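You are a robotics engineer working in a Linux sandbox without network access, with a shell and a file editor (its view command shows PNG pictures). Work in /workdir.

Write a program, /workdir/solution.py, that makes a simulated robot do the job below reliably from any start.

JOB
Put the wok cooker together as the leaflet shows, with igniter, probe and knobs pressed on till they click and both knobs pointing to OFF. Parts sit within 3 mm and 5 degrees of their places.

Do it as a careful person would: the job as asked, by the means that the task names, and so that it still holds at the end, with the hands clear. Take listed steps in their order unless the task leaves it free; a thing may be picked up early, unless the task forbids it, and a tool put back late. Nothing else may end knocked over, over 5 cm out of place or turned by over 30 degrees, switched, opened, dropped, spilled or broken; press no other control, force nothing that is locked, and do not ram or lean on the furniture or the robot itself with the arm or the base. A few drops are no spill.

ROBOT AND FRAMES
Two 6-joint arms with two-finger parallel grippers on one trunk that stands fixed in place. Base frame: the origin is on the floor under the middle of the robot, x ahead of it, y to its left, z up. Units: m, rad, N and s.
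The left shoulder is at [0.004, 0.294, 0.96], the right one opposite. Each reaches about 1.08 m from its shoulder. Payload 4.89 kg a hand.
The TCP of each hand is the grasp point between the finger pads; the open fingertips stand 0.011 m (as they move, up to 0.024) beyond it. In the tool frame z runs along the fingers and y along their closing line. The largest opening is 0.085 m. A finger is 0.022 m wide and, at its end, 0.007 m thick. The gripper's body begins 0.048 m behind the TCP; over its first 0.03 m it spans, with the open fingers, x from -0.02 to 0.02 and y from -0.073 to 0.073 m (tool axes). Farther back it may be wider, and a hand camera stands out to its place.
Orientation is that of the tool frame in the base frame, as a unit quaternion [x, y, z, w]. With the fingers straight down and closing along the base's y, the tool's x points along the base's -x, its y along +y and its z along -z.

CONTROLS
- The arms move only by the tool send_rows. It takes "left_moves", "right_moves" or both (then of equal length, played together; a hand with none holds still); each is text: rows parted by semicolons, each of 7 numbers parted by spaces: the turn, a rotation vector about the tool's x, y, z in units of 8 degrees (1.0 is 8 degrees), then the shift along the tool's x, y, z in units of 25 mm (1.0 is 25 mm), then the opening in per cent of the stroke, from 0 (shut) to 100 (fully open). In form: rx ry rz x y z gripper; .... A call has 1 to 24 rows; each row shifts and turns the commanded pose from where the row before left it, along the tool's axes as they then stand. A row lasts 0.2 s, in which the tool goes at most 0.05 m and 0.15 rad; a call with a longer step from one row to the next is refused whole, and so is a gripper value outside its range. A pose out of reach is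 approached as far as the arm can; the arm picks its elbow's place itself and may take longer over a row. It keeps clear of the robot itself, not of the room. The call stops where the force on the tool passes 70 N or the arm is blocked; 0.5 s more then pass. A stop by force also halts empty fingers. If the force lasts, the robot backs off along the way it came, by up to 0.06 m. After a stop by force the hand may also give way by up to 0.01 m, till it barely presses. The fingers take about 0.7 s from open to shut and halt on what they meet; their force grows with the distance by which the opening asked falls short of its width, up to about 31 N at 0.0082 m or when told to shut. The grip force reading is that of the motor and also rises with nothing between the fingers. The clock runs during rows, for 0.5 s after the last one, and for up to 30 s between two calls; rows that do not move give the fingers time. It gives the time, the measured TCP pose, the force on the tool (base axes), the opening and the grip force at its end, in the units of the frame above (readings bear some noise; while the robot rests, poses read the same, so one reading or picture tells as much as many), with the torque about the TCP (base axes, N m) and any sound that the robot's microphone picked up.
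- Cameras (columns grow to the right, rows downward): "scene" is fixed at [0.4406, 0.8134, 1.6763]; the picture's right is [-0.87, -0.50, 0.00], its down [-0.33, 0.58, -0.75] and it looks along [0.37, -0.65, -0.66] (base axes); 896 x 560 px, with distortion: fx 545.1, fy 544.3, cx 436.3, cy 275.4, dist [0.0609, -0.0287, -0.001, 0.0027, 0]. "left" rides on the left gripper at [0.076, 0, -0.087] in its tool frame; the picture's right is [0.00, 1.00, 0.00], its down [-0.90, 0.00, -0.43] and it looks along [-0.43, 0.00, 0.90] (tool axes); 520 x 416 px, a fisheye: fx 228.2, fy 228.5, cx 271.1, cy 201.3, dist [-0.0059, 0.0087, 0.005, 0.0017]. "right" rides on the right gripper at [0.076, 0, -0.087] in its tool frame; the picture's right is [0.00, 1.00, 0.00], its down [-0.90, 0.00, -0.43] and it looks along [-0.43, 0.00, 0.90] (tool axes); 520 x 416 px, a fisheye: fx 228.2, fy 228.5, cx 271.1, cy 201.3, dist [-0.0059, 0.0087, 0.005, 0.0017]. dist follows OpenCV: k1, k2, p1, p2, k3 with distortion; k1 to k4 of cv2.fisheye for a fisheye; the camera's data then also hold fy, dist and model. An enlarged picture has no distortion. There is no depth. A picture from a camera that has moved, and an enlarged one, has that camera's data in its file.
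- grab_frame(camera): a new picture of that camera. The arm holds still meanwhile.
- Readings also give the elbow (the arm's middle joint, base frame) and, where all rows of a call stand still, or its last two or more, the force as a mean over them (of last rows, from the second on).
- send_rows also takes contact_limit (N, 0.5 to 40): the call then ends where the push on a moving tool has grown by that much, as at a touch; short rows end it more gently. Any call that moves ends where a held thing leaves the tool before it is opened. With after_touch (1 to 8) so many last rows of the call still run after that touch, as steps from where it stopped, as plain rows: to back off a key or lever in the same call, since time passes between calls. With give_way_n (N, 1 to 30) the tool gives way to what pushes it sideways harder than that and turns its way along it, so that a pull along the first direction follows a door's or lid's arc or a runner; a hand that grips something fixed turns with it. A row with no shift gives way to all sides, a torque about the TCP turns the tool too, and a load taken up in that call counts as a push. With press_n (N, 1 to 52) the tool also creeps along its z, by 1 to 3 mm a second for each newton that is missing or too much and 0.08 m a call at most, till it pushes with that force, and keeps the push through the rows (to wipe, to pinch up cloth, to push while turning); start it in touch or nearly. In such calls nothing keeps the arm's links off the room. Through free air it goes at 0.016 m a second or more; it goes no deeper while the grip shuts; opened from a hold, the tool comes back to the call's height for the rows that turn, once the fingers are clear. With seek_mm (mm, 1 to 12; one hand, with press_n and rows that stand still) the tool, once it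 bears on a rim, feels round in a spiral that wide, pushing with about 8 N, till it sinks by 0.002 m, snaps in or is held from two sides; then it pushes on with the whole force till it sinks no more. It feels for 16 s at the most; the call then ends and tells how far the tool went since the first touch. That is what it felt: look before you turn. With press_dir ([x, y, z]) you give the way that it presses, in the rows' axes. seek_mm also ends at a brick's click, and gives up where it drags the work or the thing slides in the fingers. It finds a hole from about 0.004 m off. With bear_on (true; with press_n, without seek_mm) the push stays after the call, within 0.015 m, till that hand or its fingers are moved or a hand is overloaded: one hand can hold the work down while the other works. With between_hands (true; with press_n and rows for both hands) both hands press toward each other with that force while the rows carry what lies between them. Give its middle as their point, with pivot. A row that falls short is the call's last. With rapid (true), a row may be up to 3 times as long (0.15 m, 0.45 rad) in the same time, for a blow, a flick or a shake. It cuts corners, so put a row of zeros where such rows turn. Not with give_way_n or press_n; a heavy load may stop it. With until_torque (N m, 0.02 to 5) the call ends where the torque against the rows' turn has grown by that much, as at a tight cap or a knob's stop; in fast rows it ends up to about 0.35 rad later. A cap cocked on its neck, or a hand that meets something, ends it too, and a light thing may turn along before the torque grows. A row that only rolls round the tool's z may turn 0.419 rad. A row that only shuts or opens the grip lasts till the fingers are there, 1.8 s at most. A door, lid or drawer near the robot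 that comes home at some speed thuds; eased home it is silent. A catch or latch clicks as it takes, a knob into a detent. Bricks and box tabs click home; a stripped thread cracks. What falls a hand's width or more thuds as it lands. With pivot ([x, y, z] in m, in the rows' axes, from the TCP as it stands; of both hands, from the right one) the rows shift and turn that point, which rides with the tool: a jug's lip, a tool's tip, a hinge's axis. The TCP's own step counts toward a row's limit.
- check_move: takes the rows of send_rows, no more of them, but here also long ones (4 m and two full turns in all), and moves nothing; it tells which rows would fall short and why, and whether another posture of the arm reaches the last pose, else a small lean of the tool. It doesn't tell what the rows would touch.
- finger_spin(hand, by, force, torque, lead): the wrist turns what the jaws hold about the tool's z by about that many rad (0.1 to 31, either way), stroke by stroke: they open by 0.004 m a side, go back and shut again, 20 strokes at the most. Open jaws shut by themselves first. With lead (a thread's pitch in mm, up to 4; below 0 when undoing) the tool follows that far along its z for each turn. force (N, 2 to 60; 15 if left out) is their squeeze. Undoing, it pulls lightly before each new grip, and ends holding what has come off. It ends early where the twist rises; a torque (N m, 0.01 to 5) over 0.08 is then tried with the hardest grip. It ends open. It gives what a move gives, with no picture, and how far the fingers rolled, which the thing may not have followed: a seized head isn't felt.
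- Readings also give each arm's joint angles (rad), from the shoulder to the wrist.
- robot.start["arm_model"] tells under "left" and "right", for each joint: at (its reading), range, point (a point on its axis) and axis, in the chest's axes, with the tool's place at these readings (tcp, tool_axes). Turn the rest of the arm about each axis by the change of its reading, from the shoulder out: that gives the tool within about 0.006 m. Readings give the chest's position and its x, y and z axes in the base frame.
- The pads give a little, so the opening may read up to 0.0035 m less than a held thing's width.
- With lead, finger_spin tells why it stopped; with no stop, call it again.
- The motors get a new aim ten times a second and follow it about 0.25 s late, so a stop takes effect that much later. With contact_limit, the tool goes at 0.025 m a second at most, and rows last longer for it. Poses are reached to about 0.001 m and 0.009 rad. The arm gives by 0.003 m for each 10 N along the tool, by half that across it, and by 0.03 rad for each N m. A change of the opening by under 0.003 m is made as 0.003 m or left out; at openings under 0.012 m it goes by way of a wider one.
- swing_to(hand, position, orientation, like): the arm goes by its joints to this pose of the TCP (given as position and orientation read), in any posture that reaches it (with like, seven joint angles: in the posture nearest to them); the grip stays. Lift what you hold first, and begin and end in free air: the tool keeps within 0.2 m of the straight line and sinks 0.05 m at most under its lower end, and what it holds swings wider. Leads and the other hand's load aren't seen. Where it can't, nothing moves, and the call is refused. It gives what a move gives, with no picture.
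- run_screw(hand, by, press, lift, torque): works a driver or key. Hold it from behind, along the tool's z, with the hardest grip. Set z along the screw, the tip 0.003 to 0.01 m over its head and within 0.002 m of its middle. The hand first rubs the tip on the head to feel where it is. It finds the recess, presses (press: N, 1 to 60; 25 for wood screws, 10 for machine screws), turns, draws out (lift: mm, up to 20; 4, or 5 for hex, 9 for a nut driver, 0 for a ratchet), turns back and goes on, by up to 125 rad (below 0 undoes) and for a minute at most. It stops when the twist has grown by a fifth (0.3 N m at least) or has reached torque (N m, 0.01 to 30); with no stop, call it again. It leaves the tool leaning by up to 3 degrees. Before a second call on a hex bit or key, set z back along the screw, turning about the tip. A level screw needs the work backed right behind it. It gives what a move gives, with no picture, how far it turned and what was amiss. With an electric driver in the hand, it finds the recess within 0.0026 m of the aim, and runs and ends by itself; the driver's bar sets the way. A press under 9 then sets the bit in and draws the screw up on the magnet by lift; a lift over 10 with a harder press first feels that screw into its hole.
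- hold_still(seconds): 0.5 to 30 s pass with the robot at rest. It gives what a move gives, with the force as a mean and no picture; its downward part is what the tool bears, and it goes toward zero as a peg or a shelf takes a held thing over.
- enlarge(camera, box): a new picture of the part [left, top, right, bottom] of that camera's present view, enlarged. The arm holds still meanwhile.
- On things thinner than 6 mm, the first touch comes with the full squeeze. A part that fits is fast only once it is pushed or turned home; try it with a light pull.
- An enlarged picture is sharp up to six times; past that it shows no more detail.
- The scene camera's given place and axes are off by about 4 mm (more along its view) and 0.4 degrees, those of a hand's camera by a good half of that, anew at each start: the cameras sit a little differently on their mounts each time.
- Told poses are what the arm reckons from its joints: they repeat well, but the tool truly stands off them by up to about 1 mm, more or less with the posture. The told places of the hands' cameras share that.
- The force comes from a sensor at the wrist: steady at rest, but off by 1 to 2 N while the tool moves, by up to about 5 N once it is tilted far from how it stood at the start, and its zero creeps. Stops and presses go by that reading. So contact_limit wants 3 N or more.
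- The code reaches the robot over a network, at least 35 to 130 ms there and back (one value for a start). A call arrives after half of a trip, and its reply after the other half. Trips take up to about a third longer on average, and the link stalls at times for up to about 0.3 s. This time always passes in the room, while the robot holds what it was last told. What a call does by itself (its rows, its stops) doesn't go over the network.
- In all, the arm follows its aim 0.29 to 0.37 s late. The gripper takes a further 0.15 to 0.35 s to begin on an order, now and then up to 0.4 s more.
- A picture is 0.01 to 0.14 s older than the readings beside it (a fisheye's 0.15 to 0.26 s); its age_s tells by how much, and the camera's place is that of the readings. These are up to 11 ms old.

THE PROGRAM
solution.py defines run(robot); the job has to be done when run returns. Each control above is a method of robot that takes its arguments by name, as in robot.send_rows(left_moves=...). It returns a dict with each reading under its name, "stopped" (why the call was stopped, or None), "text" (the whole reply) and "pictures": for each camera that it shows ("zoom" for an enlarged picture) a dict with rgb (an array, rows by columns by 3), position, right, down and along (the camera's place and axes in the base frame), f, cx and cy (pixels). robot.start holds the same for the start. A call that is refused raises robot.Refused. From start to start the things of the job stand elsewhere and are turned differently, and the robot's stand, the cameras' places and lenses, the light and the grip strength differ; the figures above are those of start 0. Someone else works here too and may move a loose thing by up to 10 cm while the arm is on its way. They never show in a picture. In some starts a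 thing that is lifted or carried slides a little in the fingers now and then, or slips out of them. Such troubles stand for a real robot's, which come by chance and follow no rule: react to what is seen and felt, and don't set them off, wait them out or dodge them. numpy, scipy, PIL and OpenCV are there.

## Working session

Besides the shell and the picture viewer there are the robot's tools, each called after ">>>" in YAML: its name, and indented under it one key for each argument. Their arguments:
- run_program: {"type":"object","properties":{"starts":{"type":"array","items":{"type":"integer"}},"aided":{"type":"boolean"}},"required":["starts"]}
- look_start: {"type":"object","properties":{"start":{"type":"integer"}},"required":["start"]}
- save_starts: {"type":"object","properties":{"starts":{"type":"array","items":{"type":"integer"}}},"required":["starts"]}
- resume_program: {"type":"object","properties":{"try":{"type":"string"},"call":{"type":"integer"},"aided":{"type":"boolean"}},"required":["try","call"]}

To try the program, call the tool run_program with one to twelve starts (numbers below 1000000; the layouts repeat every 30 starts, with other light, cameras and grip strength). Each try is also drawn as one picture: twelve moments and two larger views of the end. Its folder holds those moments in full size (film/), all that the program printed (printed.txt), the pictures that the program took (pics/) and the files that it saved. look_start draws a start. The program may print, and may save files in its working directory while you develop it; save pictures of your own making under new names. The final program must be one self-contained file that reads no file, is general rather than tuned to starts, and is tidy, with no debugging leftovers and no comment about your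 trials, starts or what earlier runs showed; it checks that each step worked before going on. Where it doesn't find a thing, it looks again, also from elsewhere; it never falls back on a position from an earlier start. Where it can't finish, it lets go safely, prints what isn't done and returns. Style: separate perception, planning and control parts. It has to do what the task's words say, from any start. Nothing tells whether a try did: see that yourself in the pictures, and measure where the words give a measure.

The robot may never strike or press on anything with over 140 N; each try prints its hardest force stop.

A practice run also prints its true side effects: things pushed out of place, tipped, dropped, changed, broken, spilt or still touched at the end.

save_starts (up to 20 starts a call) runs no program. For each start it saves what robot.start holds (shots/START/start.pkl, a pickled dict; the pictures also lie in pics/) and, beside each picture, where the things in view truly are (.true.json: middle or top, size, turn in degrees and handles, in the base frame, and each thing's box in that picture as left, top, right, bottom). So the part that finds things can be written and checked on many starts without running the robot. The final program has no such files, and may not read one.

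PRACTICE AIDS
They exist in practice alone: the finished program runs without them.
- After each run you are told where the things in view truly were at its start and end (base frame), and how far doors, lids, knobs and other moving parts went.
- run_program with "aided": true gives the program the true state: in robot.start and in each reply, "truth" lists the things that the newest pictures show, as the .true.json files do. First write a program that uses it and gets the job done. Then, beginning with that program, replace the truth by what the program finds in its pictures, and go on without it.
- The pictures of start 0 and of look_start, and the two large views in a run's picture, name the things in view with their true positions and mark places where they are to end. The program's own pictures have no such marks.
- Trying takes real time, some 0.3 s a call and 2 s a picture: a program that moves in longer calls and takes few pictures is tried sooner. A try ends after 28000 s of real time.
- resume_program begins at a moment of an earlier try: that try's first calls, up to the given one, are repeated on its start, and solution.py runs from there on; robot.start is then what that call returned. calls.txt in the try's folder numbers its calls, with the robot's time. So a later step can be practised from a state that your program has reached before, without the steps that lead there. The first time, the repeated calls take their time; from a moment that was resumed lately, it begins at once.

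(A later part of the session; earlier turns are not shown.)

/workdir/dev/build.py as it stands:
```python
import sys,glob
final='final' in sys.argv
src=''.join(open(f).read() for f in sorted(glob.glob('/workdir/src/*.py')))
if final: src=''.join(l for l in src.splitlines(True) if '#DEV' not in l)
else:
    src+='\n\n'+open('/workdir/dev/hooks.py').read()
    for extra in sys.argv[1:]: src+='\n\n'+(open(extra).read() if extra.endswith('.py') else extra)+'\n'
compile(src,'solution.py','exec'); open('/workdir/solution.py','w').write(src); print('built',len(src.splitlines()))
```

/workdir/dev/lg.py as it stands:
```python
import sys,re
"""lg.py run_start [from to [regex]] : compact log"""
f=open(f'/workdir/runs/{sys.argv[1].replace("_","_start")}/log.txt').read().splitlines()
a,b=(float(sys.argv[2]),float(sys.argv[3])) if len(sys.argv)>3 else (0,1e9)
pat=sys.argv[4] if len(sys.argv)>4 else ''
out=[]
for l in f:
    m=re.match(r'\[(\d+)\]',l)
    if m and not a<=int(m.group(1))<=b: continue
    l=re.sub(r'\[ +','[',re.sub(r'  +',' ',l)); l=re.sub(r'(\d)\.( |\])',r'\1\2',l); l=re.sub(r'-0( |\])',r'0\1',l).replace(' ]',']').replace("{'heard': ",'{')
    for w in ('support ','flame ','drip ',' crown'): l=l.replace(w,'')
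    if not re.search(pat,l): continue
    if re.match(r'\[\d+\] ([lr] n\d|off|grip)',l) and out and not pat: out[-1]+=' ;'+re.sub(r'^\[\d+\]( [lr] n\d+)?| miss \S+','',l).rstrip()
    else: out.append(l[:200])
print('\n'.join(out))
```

```bash
cd /workdir; for s in 1 15 17 19; do echo "--- $s"; python3 dev/lg.py 023_$s 50 520 '==|inspect|comb|!!|no way|pick|check [^c]' | grep -v "cooker check" | sed -E 's/ mv.*\|/ |/; s/ gap.*//; s/ n[0-9]+//; s/\[0\.[0-9]+ -?0\.[0-9]+ (0\.[0-9]+)\]/z\1/; s/^\[[0-9]+\] //' | tr '\n' ';' | cut -c1-3300; echo; done
```

```text
--- 1
#21 inspect: 1.24 z0.916 t26;== brass left cost 0.1 tilt 14/12;#23 pick brass: c0.69 s0.65 | [-0.5 -0.4 0.7] t26;#38 check brass: c0.76 s0.80 | [-0.3 0.8 1.8] t0;!! brass recovered: True;== cap >> right cost 1.5 tilt 46/61;#41 pick cap: c0.36 s0.35 | [0.4 0.2 1] t0;#58 comb: cap 1.45 z0.919 t180;#62 inspect: cap 1.45 z0.919 t180;== cap >> right cost 5.0 tilt 61/46;#64 pick cap: c0.54 s0.46 | [0.4 0 0.6] t180;#81 inspect: cap 1.51 z0.92 t0;== cap left cost 0.7 tilt 0/0;#83 pick cap: c0.80 s0.72 | z0.3 t0;!! cap recovered: True;== knob >> right cost 1.1 tilt 48/47;#101 pick knob: c0.32 s0.36 | [-0.2 0.4 0.7] t0;#117 comb: knob 1.05 z0.929 t92;#121 inspect: knob 0.89 z0.929 t93;#125 inspect: knob 1.43 z0.919 t30;== knob right cost 0.3 tilt 30/0;#127 pick knob: c0.38 s0.40 | [0.6 -0.3 1] t30;#149 check knob: c0.66 s0.62 | [-0.6 0.8 1.7] t0;!! knob recovered: True;== knob >> right cost 2.9 tilt 57/6;#154 pick knob: c0.40 s0.40 | [0.7 0 2] t94;#168 inspect: knob 1.71 z0.923 t0;== knob right cost 0.3 tilt 24/24;#170 pick knob: c0.58 s0.57 | [-0.7 0.1 0.6] t0;#195 check knob: c0.60 s0.57 | [-1.2 0.2 1.8] t0;#196 check knob: c0.61 s0.57 | [-1.1 0.7 1.8] t0;!! knob recovered: True;

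--- 15
#21 inspect: igniter 1.19 z0.92 t90;== brass >> left cost 0.9 tilt 48/42;#23 pick brass: c0.62 s0.53 | [-0.4 0.5 1] t0;#37 inspect: 1.39 z0.93 t90;== brass >> left cost 1.4 tilt 43/27;#39 pick brass: c0.68 s0.63 | [-1.5 0.4 0.9] t90;#55 comb: 1.33 z0.921 t2;#59 inspect: 1.30 z0.922 t180;== brass >> left cost 4.2 tilt 47/43;#61 pick brass: c0.64 s0.61 | [-0.8 0.9 0.2] t180;#75 inspect: 1.20 z0.93 t90;== brass left cost 0.7 tilt 54/36;#77 pick brass: c0.47 s0.46 | [0.4 1 0.3] t90;#92 check brass: c0.73 s0.78 | [-0.3 0.1 1.9] t0;!! brass recovered: True;== cap >> left cost 2.4 tilt 60/49;#95 pick cap: c0.83 s0.73 | [-1.4 -0.1 -0.5] t0;#112 comb: cap 1.38 z0.914 t0;#116 inspect: cap 1.47 z0.915 t0;== cap left cost 0.7 tilt 0/0;#118 pick cap: c0.77 s0.67 | [0.5 -1 5.1] t180;!! cap recovered: True;== knob >> right cost 2.6 tilt 60/35;#136 pick knob: c0.32 s0.36 | [0.4 0 0.1] t0;#153 comb: knob 1.13 z0.92 t33;#157 inspect: knob 1.07 z0.92 t33;== knob left cost 0.4 tilt 33/0;#159 pick knob: c0.47 s0.47 | [-1.2 0.4 -0.2] t33;#179 check knob: c0.66 s0.64 | [-0.2 0.6 1.8] t0;!! knob recovered: True;no way to overturn knob ((0, 94.6, 0), (0, -94.6, 0));#185 comb: knob 0.88 z0.913 t120;#189 inspect: knob 0.89 z0.916 t49;== knob left cost 3.2 tilt 18/60;#191 pick knob: c0.10 s0.09 | [-183.8 -18.7 15.6] t94;#195 inspect: knob 0.95 z0.912 t13;!! Trouble: the knob is not as it was seen.;== knob right cost 0.9 tilt 36/24;#200 pick knob: c0.14 s0.16 | [-172.2 17.7 19.1] t94;#204 inspect: ;!! Trouble: the knob is not as it was seen.;#211 comb: knob 0.88 z0.914 t115;#215 inspect: knob 0.85 z0.917 t42;== knob right cost 0.9 tilt 32/24;#218 pick knob: c0.14 s0.13 | [-181 -15.9 14.7] t94;#222 inspect: knob 1.09 z0.911 t0;!! Trouble: the knob is not as it was seen.;== knob left cost 0.5 tilt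 12/12;#227 pick knob: c0.12 s0.12 | [-176.8 22.2 19.9] t94;

--- 17
== brass >> left cost 0.9 tilt 48/42;#21 pick brass: c0.58 s0.58 | z0.5 t0;#37 comb: 1.51 z0.929 t90;#41 inspect: 1.49 z0.928 t90;== brass left cost 1.0 tilt 42/48;#43 pick brass: c0.74 s0.68 | [-1.9 -0.2 1.1] t90;#58 check brass: c0.80 s0.84 | [-1 -0.8 2.1] t0;!! brass recovered: True;== cap >> right cost 1.7 tilt 60/49;#61 pick cap: c0.71 s0.64 | z0.8 t0;#80 comb: cap 1.40 z0.914 t0;#84 inspect: cap 1.42 z0.919 t180;== cap >> left cost 5.0 tilt 47/60;#87 pick cap: c0.71 s0.53 | [-1.9 0.4 1.1] t180;#102 inspect: cap 1.66 z0.92 t0;== cap left cost 0.6 tilt 24/24;#104 pick cap: c0.80 s0.80 | z0.4 t0;!! cap recovered: True;== knob >> right cost 2.7 tilt 60/35;#122 pick knob: c0.36 s0.39 | [-1.6 0.1 0.6] t0;#136 inspect: knob 0.99 z0.929 t90;== knob >> right cost 1.8 tilt 31/62;#138 pick knob: c0.52 s0.50 | [-0.8 -0.5 1.4] t90;#152 inspect: knob 1.36 z0.922 t180;== knob >> left cost 1.2 tilt 30/23;#155 pick knob: c0.81 s0.81 | [-1.7 -0.3 0.7] t180;#171 comb: knob 0.98 z0.916 t93;#175 inspect: ;#180 inspect: ;#184 inspect: ;#188 inspect: knob 1.37 z0.919 t28;#192 inspect: ;#196 comb: knob 0.90 z0.909 t129;#200 inspect: knob 0.97 z0.938 t22;== knob right cost 0.2 tilt 22/0;#202 pick knob: c0.07 s0.07 | [-186.6 23 -13.4] t127;#206 inspect: knob 0.93 z0.92 t44;!! Trouble: the knob is not as it was seen.;== knob right cost 0.2 tilt 28/0;

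--- 19
== brass >> left cost 0.8 tilt 36/54;#21 pick brass: c0.75 s0.71 | [-0.6 -0.3 0.3] t0;#37 comb: 1.55 z0.93 t90;#41 inspect: 1.45 z0.929 t90;== brass right cost 1.2 tilt 54/36;#45 pick brass: c0.67 s0.62 | [-0.8 1.2 1.7] t90;#61 check brass: c0.74 s0.80 | [-0.9 0.5 1.2] t0;!! brass recovered: True;== cap >> left cost 3.9 tilt 60/49;#65 pick cap: c0.87 s0.75 | [-1.2 -1.6 -0.4] t0;#82 comb: cap 1.43 z0.92 t180;#86 inspect: cap 1.47 z0.92 t180;== cap >> right cost 5.6 tilt 61/46;#90 pick cap: c0.61 s0.52 | z0.6 t180;#107 inspect: cap 1.60 z0.92 t0;== cap left cost 0.9 tilt 24/24;#109 pick cap: c0.85 s0.74 | [-0.4 -0.4 0.3] t0;!! cap recovered: True;== knob >> left cost 1.2 tilt 33/59;#126 pick knob: c0.01 s0.02 | [-5.4 75.7 1.1] t0;#132 inspect: ;#138 comb: knob 1.65 z0.922 t0;#142 inspect: knob 1.71 z0.923 t0;== knob right cost 0.2 tilt 12/12;#144 pick knob: c0.43 s0.42 | [-1.2 -0.6 0.7] t0;#172 check knob: c0.64 s0.62 | [-0.8 0.6 1.1] t0;!! knob recovered: True;== knob >> left cost 2.8 tilt 48/47;#175 pick knob: c0.48 s0.49 | [-2 -0.1 0.4] t0;#191 inspect: knob 1.19 z0.929 t93;no way to overturn knob ((0, 178, 0),);#197 comb: knob 1.09 z0.929 t94;#201 inspect: knob 1.19 z0.929 t94;== knob >> left cost 3.1 tilt 58/6;#205 pick knob: c0.48 s0.46 | [-1.7 -0.1 1.4] t94;#220 inspect: knob 1.79 z0.923 t0;== knob left cost 0.0 tilt 0/0;#222 pick knob: c0.50 s0.49 | [-0.9 0.4 0.9] t0;
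```

```bash
cd /workdir && wc -l src/*.py && ls dev && python3 dev/build.py && cat src/35_scene.py
```

```text
    20 src/00_head.py
   333 src/10_geometry.py
   106 src/20_models.py
    46 src/25_colours.py
   156 src/27_kinds.py
   234 src/30_edges.py
   421 src/35_scene.py
   147 src/37_tracking.py
   419 src/40_planning.py
   170 src/50_control.py
   427 src/60_job.py
  2479 total
base0.py
build.py
d2.sh
dims.py
env.py
fit_body.py
fit_body2.py
he_world.pkl
hooks.py
inject.py
inject2.py
joint.py
lg.py
mk_scenes.py
mock.py
mont.py
presses.py
scenes
show.py
src_017
src_021
stats.py
survey_script.py
t_ck.py
t_ck2.py
t_ckstat.py
t_detect.py
t_diag.py
t_dir.py
t_follow.py
t_held.py
t_held2.py
t_held3.py
t_held4.py
t_heldstat.py
t_ign.py
t_insp.py
t_knob.py
t_over.py
t_pin.py
t_plan.py
t_plan2.py
t_press.py
t_refind.py
t_slide.py
t_sock.py
t_sock2.py
t_sup.py
t_survey.py
t_touch.py
top.py
truth.py
built 2539
# ======================================================================================
# Perception: the scene and the search for things in it
# ======================================================================================

BOARD_HEIGHT = 12 * MM
SUSPECT_MERIT, SURE_MERIT = 0.7, 1.03  # a find between these has to reach CLOSE_MERIT in views from close by
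CLOSE_MERIT = 0.85
COOKER_SUPPORT = 0.42  # the least share of its edges that bears the cooker out
BOARDS = [Shape([block(-width / 2, width / 2, length, -12, 0, drawn=[2, 3])])
          for width, length in ((239, 359), (209, 339))]
COOKER_SPOTS = ((brass, [(0, 0, 29)]), (brass, [(STEM_X, STEM_Y, 8)]), (brass, [(STEM_X, -STEM_Y, 8)]),
                (copper, [(0, -PIN_Y, STEP_Z)]))
COOKER_TOP = ((pale, [(x, y, 0) for x in (-165, -125, -20, 20) for y in (-90, -65, 65, 90)] + [(-150, 0, 0)] * 4),)


@dataclass(eq=False)
class Part:
    kind: Kind
    pose: np.ndarray
    seat: object = None      # where it has been fitted
    merit: float = 0.0       # how well it matched the pictures in which it was found
    inspected: bool = False  # whether it has been looked at from close by where it now is

    @property
    def middle(self):
        return apply(self.pose, self.kind.shape.middle)


class Scene:
    """What is known of the cooker, the drying boards and the parts."""

    def __init__(self, cooker):
        self.cooker = cooker
        self.boards = {}  # shape -> pose
        self.parts = []

    @property
    def counter(self):
        return self.cooker[2, 3] - COOKER_HEIGHT

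    @property
    def middle(self):
        return apply(self.cooker, COOKER.middle * [1, 1, 0])

    @property
    def front(self):
        """How far towards the robot the counter is known to reach."""
        return min(apply(T, shape.skin(8 * MM))[:, 0].min() for shape, T in self.fixtures())

    def rear(self, y):
        """How far back the counter is free at each y: to just behind the cooker, or behind a part that lies there."""
        limits = [part.middle[0] + 0.07 - np.maximum(np.abs(y - part.middle[1]) - 0.1, 0)
                  for part in self.loose() if part.middle[0] > self.middle[0] + 0.08]
        return np.maximum.reduce([self.middle[0] + 0.15 + 0 * y, *limits])

    def loose(self):
        return [part for part in self.parts if not part.seat]

    def missing(self):
        """The kinds of the parts that the leaflet names and the scene lacks."""
        kinds = [seat.kind for step in LEAFLET for seat in step]
        for part in self.parts:
            kinds.remove(part.kind)
        return kinds

    def levels(self, low, high):
        """The heights at which a part may rest in a region."""
        levels = [self.counter, self.counter + BOARD_HEIGHT]
        inner = lattice(*(spaced(a + 0.03, b - 0.03, 0.01) for a, b in zip(low[:2], high[:2])), [0]).reshape(-1, 3)
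        over = self.over_cooker(inner)
        if over.any():
            on_burner = np.linalg.norm(inner[:, :2] - self.cooker[:2, 3], axis=1).min() < 0.06
            levels = levels * (not over.all()) + [self.cooker[2, 3] + z * MM for z in (0, 7, 17, 32)[:2 + 2 * on_burner]]
        return levels

    def grounded(self, part):
        """The part's pose, raised or lowered onto the counter or a board if it all but rests there."""
        floor = apply(part.pose, part.kind.shape.skin(3 * MM))[:, 2].min()
        rise = min(self.counter - floor, self.counter + BOARD_HEIGHT - floor, key=abs)
        return shifted(part.pose, rise * UP) if abs(rise) < 3.5 * MM else part.pose

    def at_brink(self, part):
        """Whether the part is a plug that lies so near an edge that a jolt would roll it off."""
        if part.kind.shape is not PLUG or abs(part.pose[2, 2]) > 0.3:
            return False
        beneath = apply(part.pose, 10 * MM * UP) - 10 * MM * UP + np.outer([-6, 6], unit(np.cross(part.pose[:3, 2], UP))) * MM
        return self.distance(beneath, self.fixtures()).max() > 0

    def over_cooker(self, points):
        """Which of the points lie within the cooker's outline, as seen from above."""
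        return COOKER.solids[0].distance(apply(inverse(self.cooker), points * [1, 1, 0] + (self.counter + 0.03) * UP)) < 0

    def lying_on_cooker(self):
        return [part for part in self.loose() if self.over_cooker(part.middle[None])[0]]

    def obstructed(self, part, place):
        """Whether another loose part lies in the way of a part that is lowered to a place."""
        skin = apply(np.array([shifted(place, height * UP) for height in (0, 0.015, 0.03)]), part.kind.shape.skin(4 * MM))
        return any(other.kind.shape.distance(apply(inverse(other.pose), skin.reshape(-1, 3))).min() < 2 * MM
                   for other in self.lying_on_cooker() if other is not part)

    def occupied(self, kind, T):
        """Whether a known part already fills much of the room that another would take up at pose T."""
        inside = apply(T, probe_points(kind.shape)[0])
        return any(np.mean(part.kind.shape.distance(apply(inverse(part.pose), inside)) < 0) > 0.25 for part in self.parts)

    def move_cooker(self, T):
        for part in self.parts:
            if part.seat:
                part.pose = T @ inverse(self.cooker) @ part.pose
        self.cooker = T

    def fixtures(self):
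        return [(COOKER, self.cooker), *self.boards.items()]

    def things(self, *left_out):
        return self.fixtures() + [(p.kind.shape, p.pose) for p in self.parts if p not in left_out]

    def distance(self, points, things, far=0.02):
        """Distance from the points to the counter and the things; it is exact up to far."""
        distance, far = points[:, 2] - self.counter, np.broadcast_to(far, len(points))
        boxes = [apply(T, lattice(*zip(*shape.bounds)).reshape(-1, 3)) for shape, T in things]
        low = np.flatnonzero(points[:, 2] - far < max(box[:, 2].max() for box in boxes))
        x, y, z, far = (np.ascontiguousarray(column[low]) for column in (*points.T, far))
        for (shape, T), box in zip(things, boxes):
            (mx, my, _), (hx, hy, _) = box.mean(0), np.ptp(box, axis=0) / 2
            near = np.flatnonzero(np.abs(y - my) - far < hy)
            near = low[near[np.maximum(np.abs(x[near] - mx) - hx, z[near] - box[:, 2].max()) < far[near]]]
            if len(near):
                distance[near] = np.minimum(distance[near], shape.distance(apply(inverse(T), points[near])))
        return distance


def spot_match(spots, poses, views, slack):
    """How well coloured spots show in the views, for each of the poses; they may be off by slack (m)."""
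    return np.mean([view.likeness(colour, slack)[view.cells(apply(poses, np.array(points) * MM))].mean(1)
                    for colour, points in spots for view in views], axis=0)


def distinct(shape, poses, scores, count, apart, is_round=False):
    """Indices of the best poses of which no two put the shape in nearly the same place."""
    marks = shape.middle + shape.radius * np.array([UP, -UP] if is_round else [UP, -UP, EX, -EX]) * 0.7
    order = np.argsort(-scores)[:4000]
    places, chosen = apply(poses[order], marks), []
    while len(order) and len(chosen) < count:
        chosen.append(order[0])
        keep = np.linalg.norm(places - places[0], axis=2).max(1) > apart
        order, places = order[keep], places[keep]
    return chosen


def find_cooker(view, heights):
    """The best fit of the cooker in a view: its brass boss and stems suggest poses, and its edges decide."""
    size = max(int(5 * MM * view.f / view.distance), 2)
    solid = cv2.erode(view.likeness(brass), np.ones((size, size), np.uint8)) * view.clear
    blobs = cv2.connectedComponentsWithStats(np.uint8(solid > 0.5))[3][1:80]
    rays = np.column_stack([(blobs - view.centre) / view.f, np.ones(len(blobs))]) @ view.camera[:3, :3].T
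    yaws = turn(np.arange(0, 360, 1.5)[:, None] * DEG * UP)
    poses = [poses_from(yaws, np.tile(view.eye + ray * (z + 25 * MM - view.eye[2]) / ray[2] - 25 * MM * UP, (240, 1)))
             for ray in rays if ray[2] < -0.2 for z in heights]
    if not poses:
        return None
    poses = np.concatenate(poses)
    scores = spot_match(COOKER_SPOTS, poses, [view], 2.5 * MM) + spot_match(COOKER_SPOTS, poses, [view], 6 * MM)
    scores *= spot_match(COOKER_TOP, poses, [view], 0) ** 2
    fits = [fit_pose(COOKER, poses[i], [view], np.array([10, 6, 4, 2, 1.5]) * MM, (0.02, (0.002, 0.002, 0.1)))
            for i in distinct(COOKER, poses, scores, 6, 0.012)]
    return max(fits, key=lambda fit: fit.support)


def overhead(view, image, low, high, z, cell):
    """An image of a view laid onto a level plane, indexed by x and y; also where it is seen."""
    points = lattice(np.arange(low[0], high[0], cell), np.arange(low[1], high[1], cell), [z])[:, :, 0]
    pixels = view.project(points)[0]
    return view.sample(image, pixels), view.shows(pixels)


def find_board(scene, views, low, high):
    """Shape and fit of the green board that fills most of the region."""
    z, cell = scene.counter + BOARD_HEIGHT, 2 * MM
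    maps, seen = zip(*(overhead(view, view.likeness(green), low, high, z, cell) for view in views))
    mask = np.sum(np.multiply(maps, seen), 0) > 0.6 * np.maximum(np.sum(seen, 0), 1)
    mask = cv2.morphologyEx(np.uint8(mask), cv2.MORPH_OPEN, np.ones((4, 4), np.uint8))
    labels, count = ndimage.label(ndimage.binary_dilation(mask, iterations=12))
    if not count:
        return None
    cells = np.argwhere(mask & (labels == 1 + np.argmax(np.bincount(labels.ravel())[1:])))
    centre, size, angle = cv2.minAreaRect(np.float32(cells))
    T = pose(turn(UP * (angle + 90 * (size[0] > size[1])) * DEG), [*(low[:2] + np.array(centre) * cell), z])
    fits = [(shape, fit_pose(shape, T, views, np.array([10, 5, 3]) * MM, ((0.02, 0.02, 1e-4), (1e-4, 1e-4, 0.1)),
                             blockers=[(COOKER, scene.cooker)], colour=green, density=160)) for shape in BOARDS]
    return max(fits, key=lambda item: item[1].contour)


class Hull:
    """How surely each cell of a region is filled with a colour: every view that sees it has to show that colour."""

    CELL = 2.5 * MM

    def __init__(self, scene, views, colour, low, high):
        self.low = np.array([low[0], low[1], scene.counter])
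        self.solitude = 2.0 if colour is white else 0.8  # much else is white, but those things are larger
        grid = lattice(*(np.arange(a, b, self.CELL, dtype=np.float32) for a, b in zip(self.low, high)))
        self.values = np.zeros(grid.shape[:3], np.float32)
        points, live = grid.reshape(-1, 3), np.arange(grid[..., 0].size)
        total, least, seen = np.zeros(len(live)), np.ones(len(live)), np.zeros(len(live))
        to_cooker = inverse(scene.cooker)
        for view in views:
            pixels = view.cells(points[live])
            value, shown = view.likeness(colour)[pixels], view.clear[pixels] > 0
            local = apply(to_cooker, points[live])
            enter, leave = COOKER.solids[0].crossing(local, apply(to_cooker, view.eye) - local)
            shown &= (enter > leave) | (leave < 0)
            cells = live[shown]
            total[cells] += value[shown]
            least[cells] = np.minimum(least[cells], value[shown])
            seen[cells] += 1
            live = live[seen[live] - total[live] < 1.8]
        mean = total[live] / np.maximum(seen[live], 1)
        self.values.flat[live] = (0.35 * least[live] + 0.65 * mean ** 3) * (seen[live] >= min(2, len(views)))
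        self.values[[0, -1]] = self.values[:, [0, -1]] = self.values[:, :, [0, -1]] = 0
        for shape, T in scene.things():
            self.erase(shape, T)

    def erase(self, shape, T):
        cells = np.argwhere(self.values > 0)
        cells = cells[np.linalg.norm(self.low + cells * self.CELL - apply(T, shape.middle), axis=1) < shape.radius + 0.01]
        inside = shape.distance(apply(inverse(T), self.low + cells * self.CELL)) < (0 if shape in BOARDS else 2.5 * MM)
        self.values[tuple(cells[inside].T)] = 0

    def at(self, points):
        index = np.clip(((points - self.low) / self.CELL + 0.5).astype(np.intp), 0, np.array(self.values.shape) - 1)
        return self.values[index[..., 0], index[..., 1], index[..., 2]]

    def match(self, shape, poses, probes=None):
        inside, around = (points[:probes] for points in probe_points(shape))
        return self.at(apply(poses, inside)).mean(1) - self.solitude * self.at(apply(poses, around)).mean(1)


@lru_cache(None)
def probe_points(shape):
    """Points spread through a shape's inside, and through a shell around it."""
    low, high = shape.bounds
    points = lattice(*(spaced(a - 8 * MM, b + 8 * MM, 1.5 * MM) for a, b in zip(low, high))).reshape(-1, 3)
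    distance = shape.distance(points)

    def spread(points, count):
        chosen, gap = [len(points) // 2], np.full(len(points), np.inf)
        while len(chosen) < count:
            gap = np.minimum(gap, np.linalg.norm(points - points[chosen[-1]], axis=1))
            chosen.append(np.argmax(gap))
        return points[chosen]

    return spread(points[distance < -1.4 * MM], 60), spread(points[np.abs(distance - 5.5 * MM) < 1.5 * MM], 90)


def edge_match(shape, poses, views, blur):
    """How well the shape's creases lie along picture edges, for each of many poses; self-hiding is ignored."""
    creases = shape.creases(2 * MM)
    picked = np.random.default_rng(0).permutation(len(creases[0]))[:72]
    points, tangents, a, b, convex = (column[picked] for column in creases)
    total, count = np.zeros(len(poses)), np.zeros(len(poses))
    for view in views:
        to_camera = np.float32(inverse(view.camera) @ poses)
        eyes = -np.einsum("nij,ni->nj", to_camera[:, :3, :3], to_camera[:, :3, 3])
        front_a, front_b = (eyes @ n.T > np.sum(n * points, 1) for n in (a, b))
        facing = np.where(convex, front_a | front_b, front_a & front_b)
        p = to_camera[:, :3, :3] @ np.float32(points.T) + to_camera[:, :3, 3:]
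        t = to_camera[:, :3, :3] @ np.float32(tangents.T)
        x, y = p[:, 0] / p[:, 2], p[:, 1] / p[:, 2]
        along = (t[:, 0] - x * t[:, 2]) - 1j * (t[:, 1] - y * t[:, 2])
        u, v = (np.clip(c * view.f + view.centre[k] + 0.5, 0, view.size[k] - 1).astype(np.int32)
                for k, c in enumerate((x, y)))
        facing &= view.clear[v, u] > 0
        total -= np.sum((view.edge_field(blur)[v, u] * along * along).real / (np.abs(along) ** 2 + 0.05) * facing, 1)
        count += facing.sum(1)
    return total / np.maximum(count, 20 * len(views))


def climb(shape, T, score, random):
    """A better pose near T by random steps that shrink."""
    for size in (1, 1, 0.7, 0.5, 0.35):
        steps = random.normal(size=(60, 6)) * size * np.repeat([2.2 * MM, min(3.5 * MM / shape.radius, 0.15)], 3)
        steps[0] = 0
        rotations = turn(steps[:, 3:]) @ T[:3, :3]
        poses = poses_from(rotations, apply(T, shape.middle) + steps[:, :3] - rotations @ shape.middle)
        T = poses[np.argmax(score(poses))]
    return T


def unrest(scene, kind, T, left_out=()):
    """How far (m) the part is from resting: sunk in, hovering, or leaning past the places that bear it."""
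    skin = apply(T, kind.shape.skin(3 * MM if kind.shape.radius < 0.04 else 5 * MM))
    gaps = scene.distance(skin, scene.things(*left_out))
    bearing = cv2.convexHull(np.float32(skin[gaps < max(gaps.min(), 0) + 0.1 * kind.shape.radius, :2]))
    overhang = -cv2.pointPolygonTest(bearing, tuple(apply(T, probe_points(kind.shape)[0].mean(0))[:2]), True)
    return max(abs(gaps.min()) - 2.5 * MM, 0) + max(overhang - 1.5 * MM, 0)


def levelled(kind, T):
    """The nearest pose in which the part's axis is plumb or, for one that may lie on its side, level."""
    axis = T[:3, 2]
    lying = ON_SIDE in kind.rests and abs(axis[2]) < 0.7
    return turned_about(T, turn_onto(axis, unit(axis * [1, 1, 0]) if lying else np.copysign(1, axis[2]) * UP), apply(T, kind.shape.middle))


def fit_part(kind, T, views, scene, reaches=(4, 2.5, 1.2), spread=(0.01, 0.25), left_out=(), **options):
    middle = apply(T, kind.shape.middle)
    blockers = [(shape, place) for shape, place in scene.things(*left_out) if shape not in BOARDS
                and np.linalg.norm(apply(place, shape.middle) - middle) < shape.radius + kind.shape.radius + 0.03]
    return fit_pose(kind.shape, T, views, np.array(reaches) * MM, spread, blockers=blockers, colour=kind.colour,
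                    **options)


class Search:
    """Finds parts in a region from several views of it."""

    def __init__(self, scene, views, low, high, levels, hints=(), decoys=()):
        self.scene, self.views, self.low, self.high, self.levels = scene, views, low, high, levels
        self.hints = hints    # parts as they were last known
        self.decoys = decoys  # (kind, place) of look-alikes
        self.hulls = {}
        self.random = np.random.default_rng(0)

    def hull(self, colour):
        if colour not in self.hulls:
            top = [*self.high[:2], max(self.levels) + (0.075 if colour is black else 0.045)]
            self.hulls[colour] = Hull(self.scene, self.views, colour, self.low, top)
        return self.hulls[colour]

    def colour_match(self, kind, poses, slack=1.5 * MM, probes=None):
        match = 0.5 if kind.colour is None else self.hull(kind.colour).match(kind.shape, poses, probes)
        if kind.spots:
            match = match + (spot_match(kind.spots, poses, self.views, slack) - 0.6) * kind.shows_heading(poses)
        return match

    def looks(self, kind, poses, blur):
        edges = 0 if kind.shape is PLUG else 1  # a plug shows hardly any creases
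        return np.concatenate([self.colour_match(kind, batch, blur)
                               + (edges and edge_match(kind.shape, batch, self.views, blur))
                               for batch in np.array_split(poses, len(poses) // 3000 + 1)])

    def resting_poses(self, kind, budget):
        """Poses in which the part would rest on one of the levels, with its inside in its colour if it has one."""
        if kind.colour is None:
            axes = (np.arange(a + 0.6 * kind.shape.radius, b, 5 * MM) for a, b in zip(self.low[:2], self.high[:2]))
            return poses_from(np.eye(3), lattice(*axes, self.levels).reshape(-1, 3))
        hull, inside = self.hull(kind.colour), probe_points(kind.shape)[0][:6]
        anchors = self.low[:2] + np.argwhere(hull.values[::2, ::2].max(2) > 0.2) * 2 * hull.CELL
        found = [np.zeros((0, 4, 4))]
        for rest, level in itertools.product(kind.rests, self.levels):
            R = turn(np.array(rest) * DEG)
            height = level - (kind.shape.skin(4 * MM) @ R[2]).min()
            count = 1 if kind.round and not any(rest) else 40 if kind.shape.radius > 0.04 else 18
            for yawed in turn(np.outer(np.arange(count), UP) * 2 * np.pi / count) @ R:
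                offsets = inside @ yawed.T
                positions = np.column_stack([anchors - offsets[0, :2], np.full(len(anchors), height)])
                positions = positions[hull.at(positions + offsets[0]) > 0.1]
                poses = poses_from(yawed, positions[hull.at(positions[:, None] + offsets).mean(1) > 0.18])
                if len(poses):
                    found.append(poses[np.argsort(-self.colour_match(kind, poses, 4 * MM, 20))[:budget // count]])
        return np.concatenate(found)

    def candidates(self, kind, count, budget):
        poses = self.resting_poses(kind, budget)
        for place in (place for other, place in self.decoys if other is kind):
            poses = poses[np.linalg.norm(apply(poses, kind.shape.middle[None])[:, 0] - place, axis=1) > 0.025]
        hinted = [part.pose for part in self.hints if part.kind is kind]
        if not len(poses):
            return [(kind, fit_part(kind, T, self.views, self.scene)) for T in hinted]
        apart = min(0.35 * kind.shape.radius, 0.015)
        chosen = distinct(kind.shape, poses, self.looks(kind, poses, 3 * MM), 10 + 10 * count, apart, kind.round)
        poses = np.array([climb(kind.shape, T, lambda p: self.looks(kind, p, 1.5 * MM), self.random)
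                          for T in [*poses[chosen], *3 * hinted]])
        chosen = distinct(kind.shape, poses, self.looks(kind, poses, 1.5 * MM), 2 + 2 * count, apart / 2, kind.round)
        return [(kind, fit_part(kind, T, self.views, self.scene)) for T in [*poses[chosen], *hinted]]

    def merit(self, kind, fit):
        """How well the views bear a fit out. On ground of its own colour its outline counts, but leaves a doubt."""
        merit = fit.contour + float(np.squeeze(self.colour_match(kind, fit.pose[None])))
        if kind.colour:
            filled = self.hull(kind.colour).at(apply(fit.pose, probe_points(kind.shape)[0])).mean()
            merit = max(merit, min(fit.outline + 0.4 * filled, 0.95 * SURE_MERIT))
        return merit - min(40 * unrest(self.scene, kind, fit.pose), 0.6) - self.scene.occupied(kind, fit.pose)

    def polished(self, kind, fit):
        """The best of a fit and its rivals: level, and for the plugs end for end."""
        flat = levelled(kind, fit.pose)
        starts = [flat] if angle_between(flat[:3, 2], fit.pose[:3, 2]) < 45 * DEG else []
        if kind.shape is PLUG:
            about = apply(flat, 10 * MM * UP)
            starts += [turned_about(flat, turn(UP * yaw * DEG), about) for yaw in (20, -20, 180, 160, 200)]
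        rivals = [fit_part(kind, T, self.views, self.scene, spread=(0.01, (1e-3, 1e-3, 0.3))) for T in starts]
        margin = 0.15 if kind.shape is PLUG else 0.02
        return max(rivals + [fit], key=lambda rival: self.merit(kind, rival) - margin * (rival is fit))

    def find(self, wanted, enough):
        """Add as many of the wanted kinds to the scene as can be found with enough merit; gives the new parts."""
        wanted, found = list(wanted), []
        for hull, part in itertools.product(self.hulls.values(), self.scene.parts):
            hull.erase(part.kind.shape, part.pose)
        for budget, breadth, least in ((1600, 1, max(enough, SURE_MERIT)), (8000, 3, enough)):
            pool = [item for kind in dict.fromkeys(wanted)
                    for item in self.candidates(kind, wanted.count(kind) + breadth - 1, budget)]
            while pool:
                merits = [self.merit(*item) for item in pool]
                kind, fit = pool.pop(int(np.argmax(merits)))
                if max(merits) < least - 0.35:
                    break
                fit = self.polished(kind, fit)
                merit = self.merit(kind, fit)
                if merit >= least:
                    found.append(Part(kind, fit.pose, merit=merit))
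                    self.scene.parts.append(found[-1])
                    wanted.remove(kind)
                    for hull in self.hulls.values():
                        hull.erase(kind.shape, fit.pose)
                    pool = [item for item in pool if item[0] in wanted]
        return found
```

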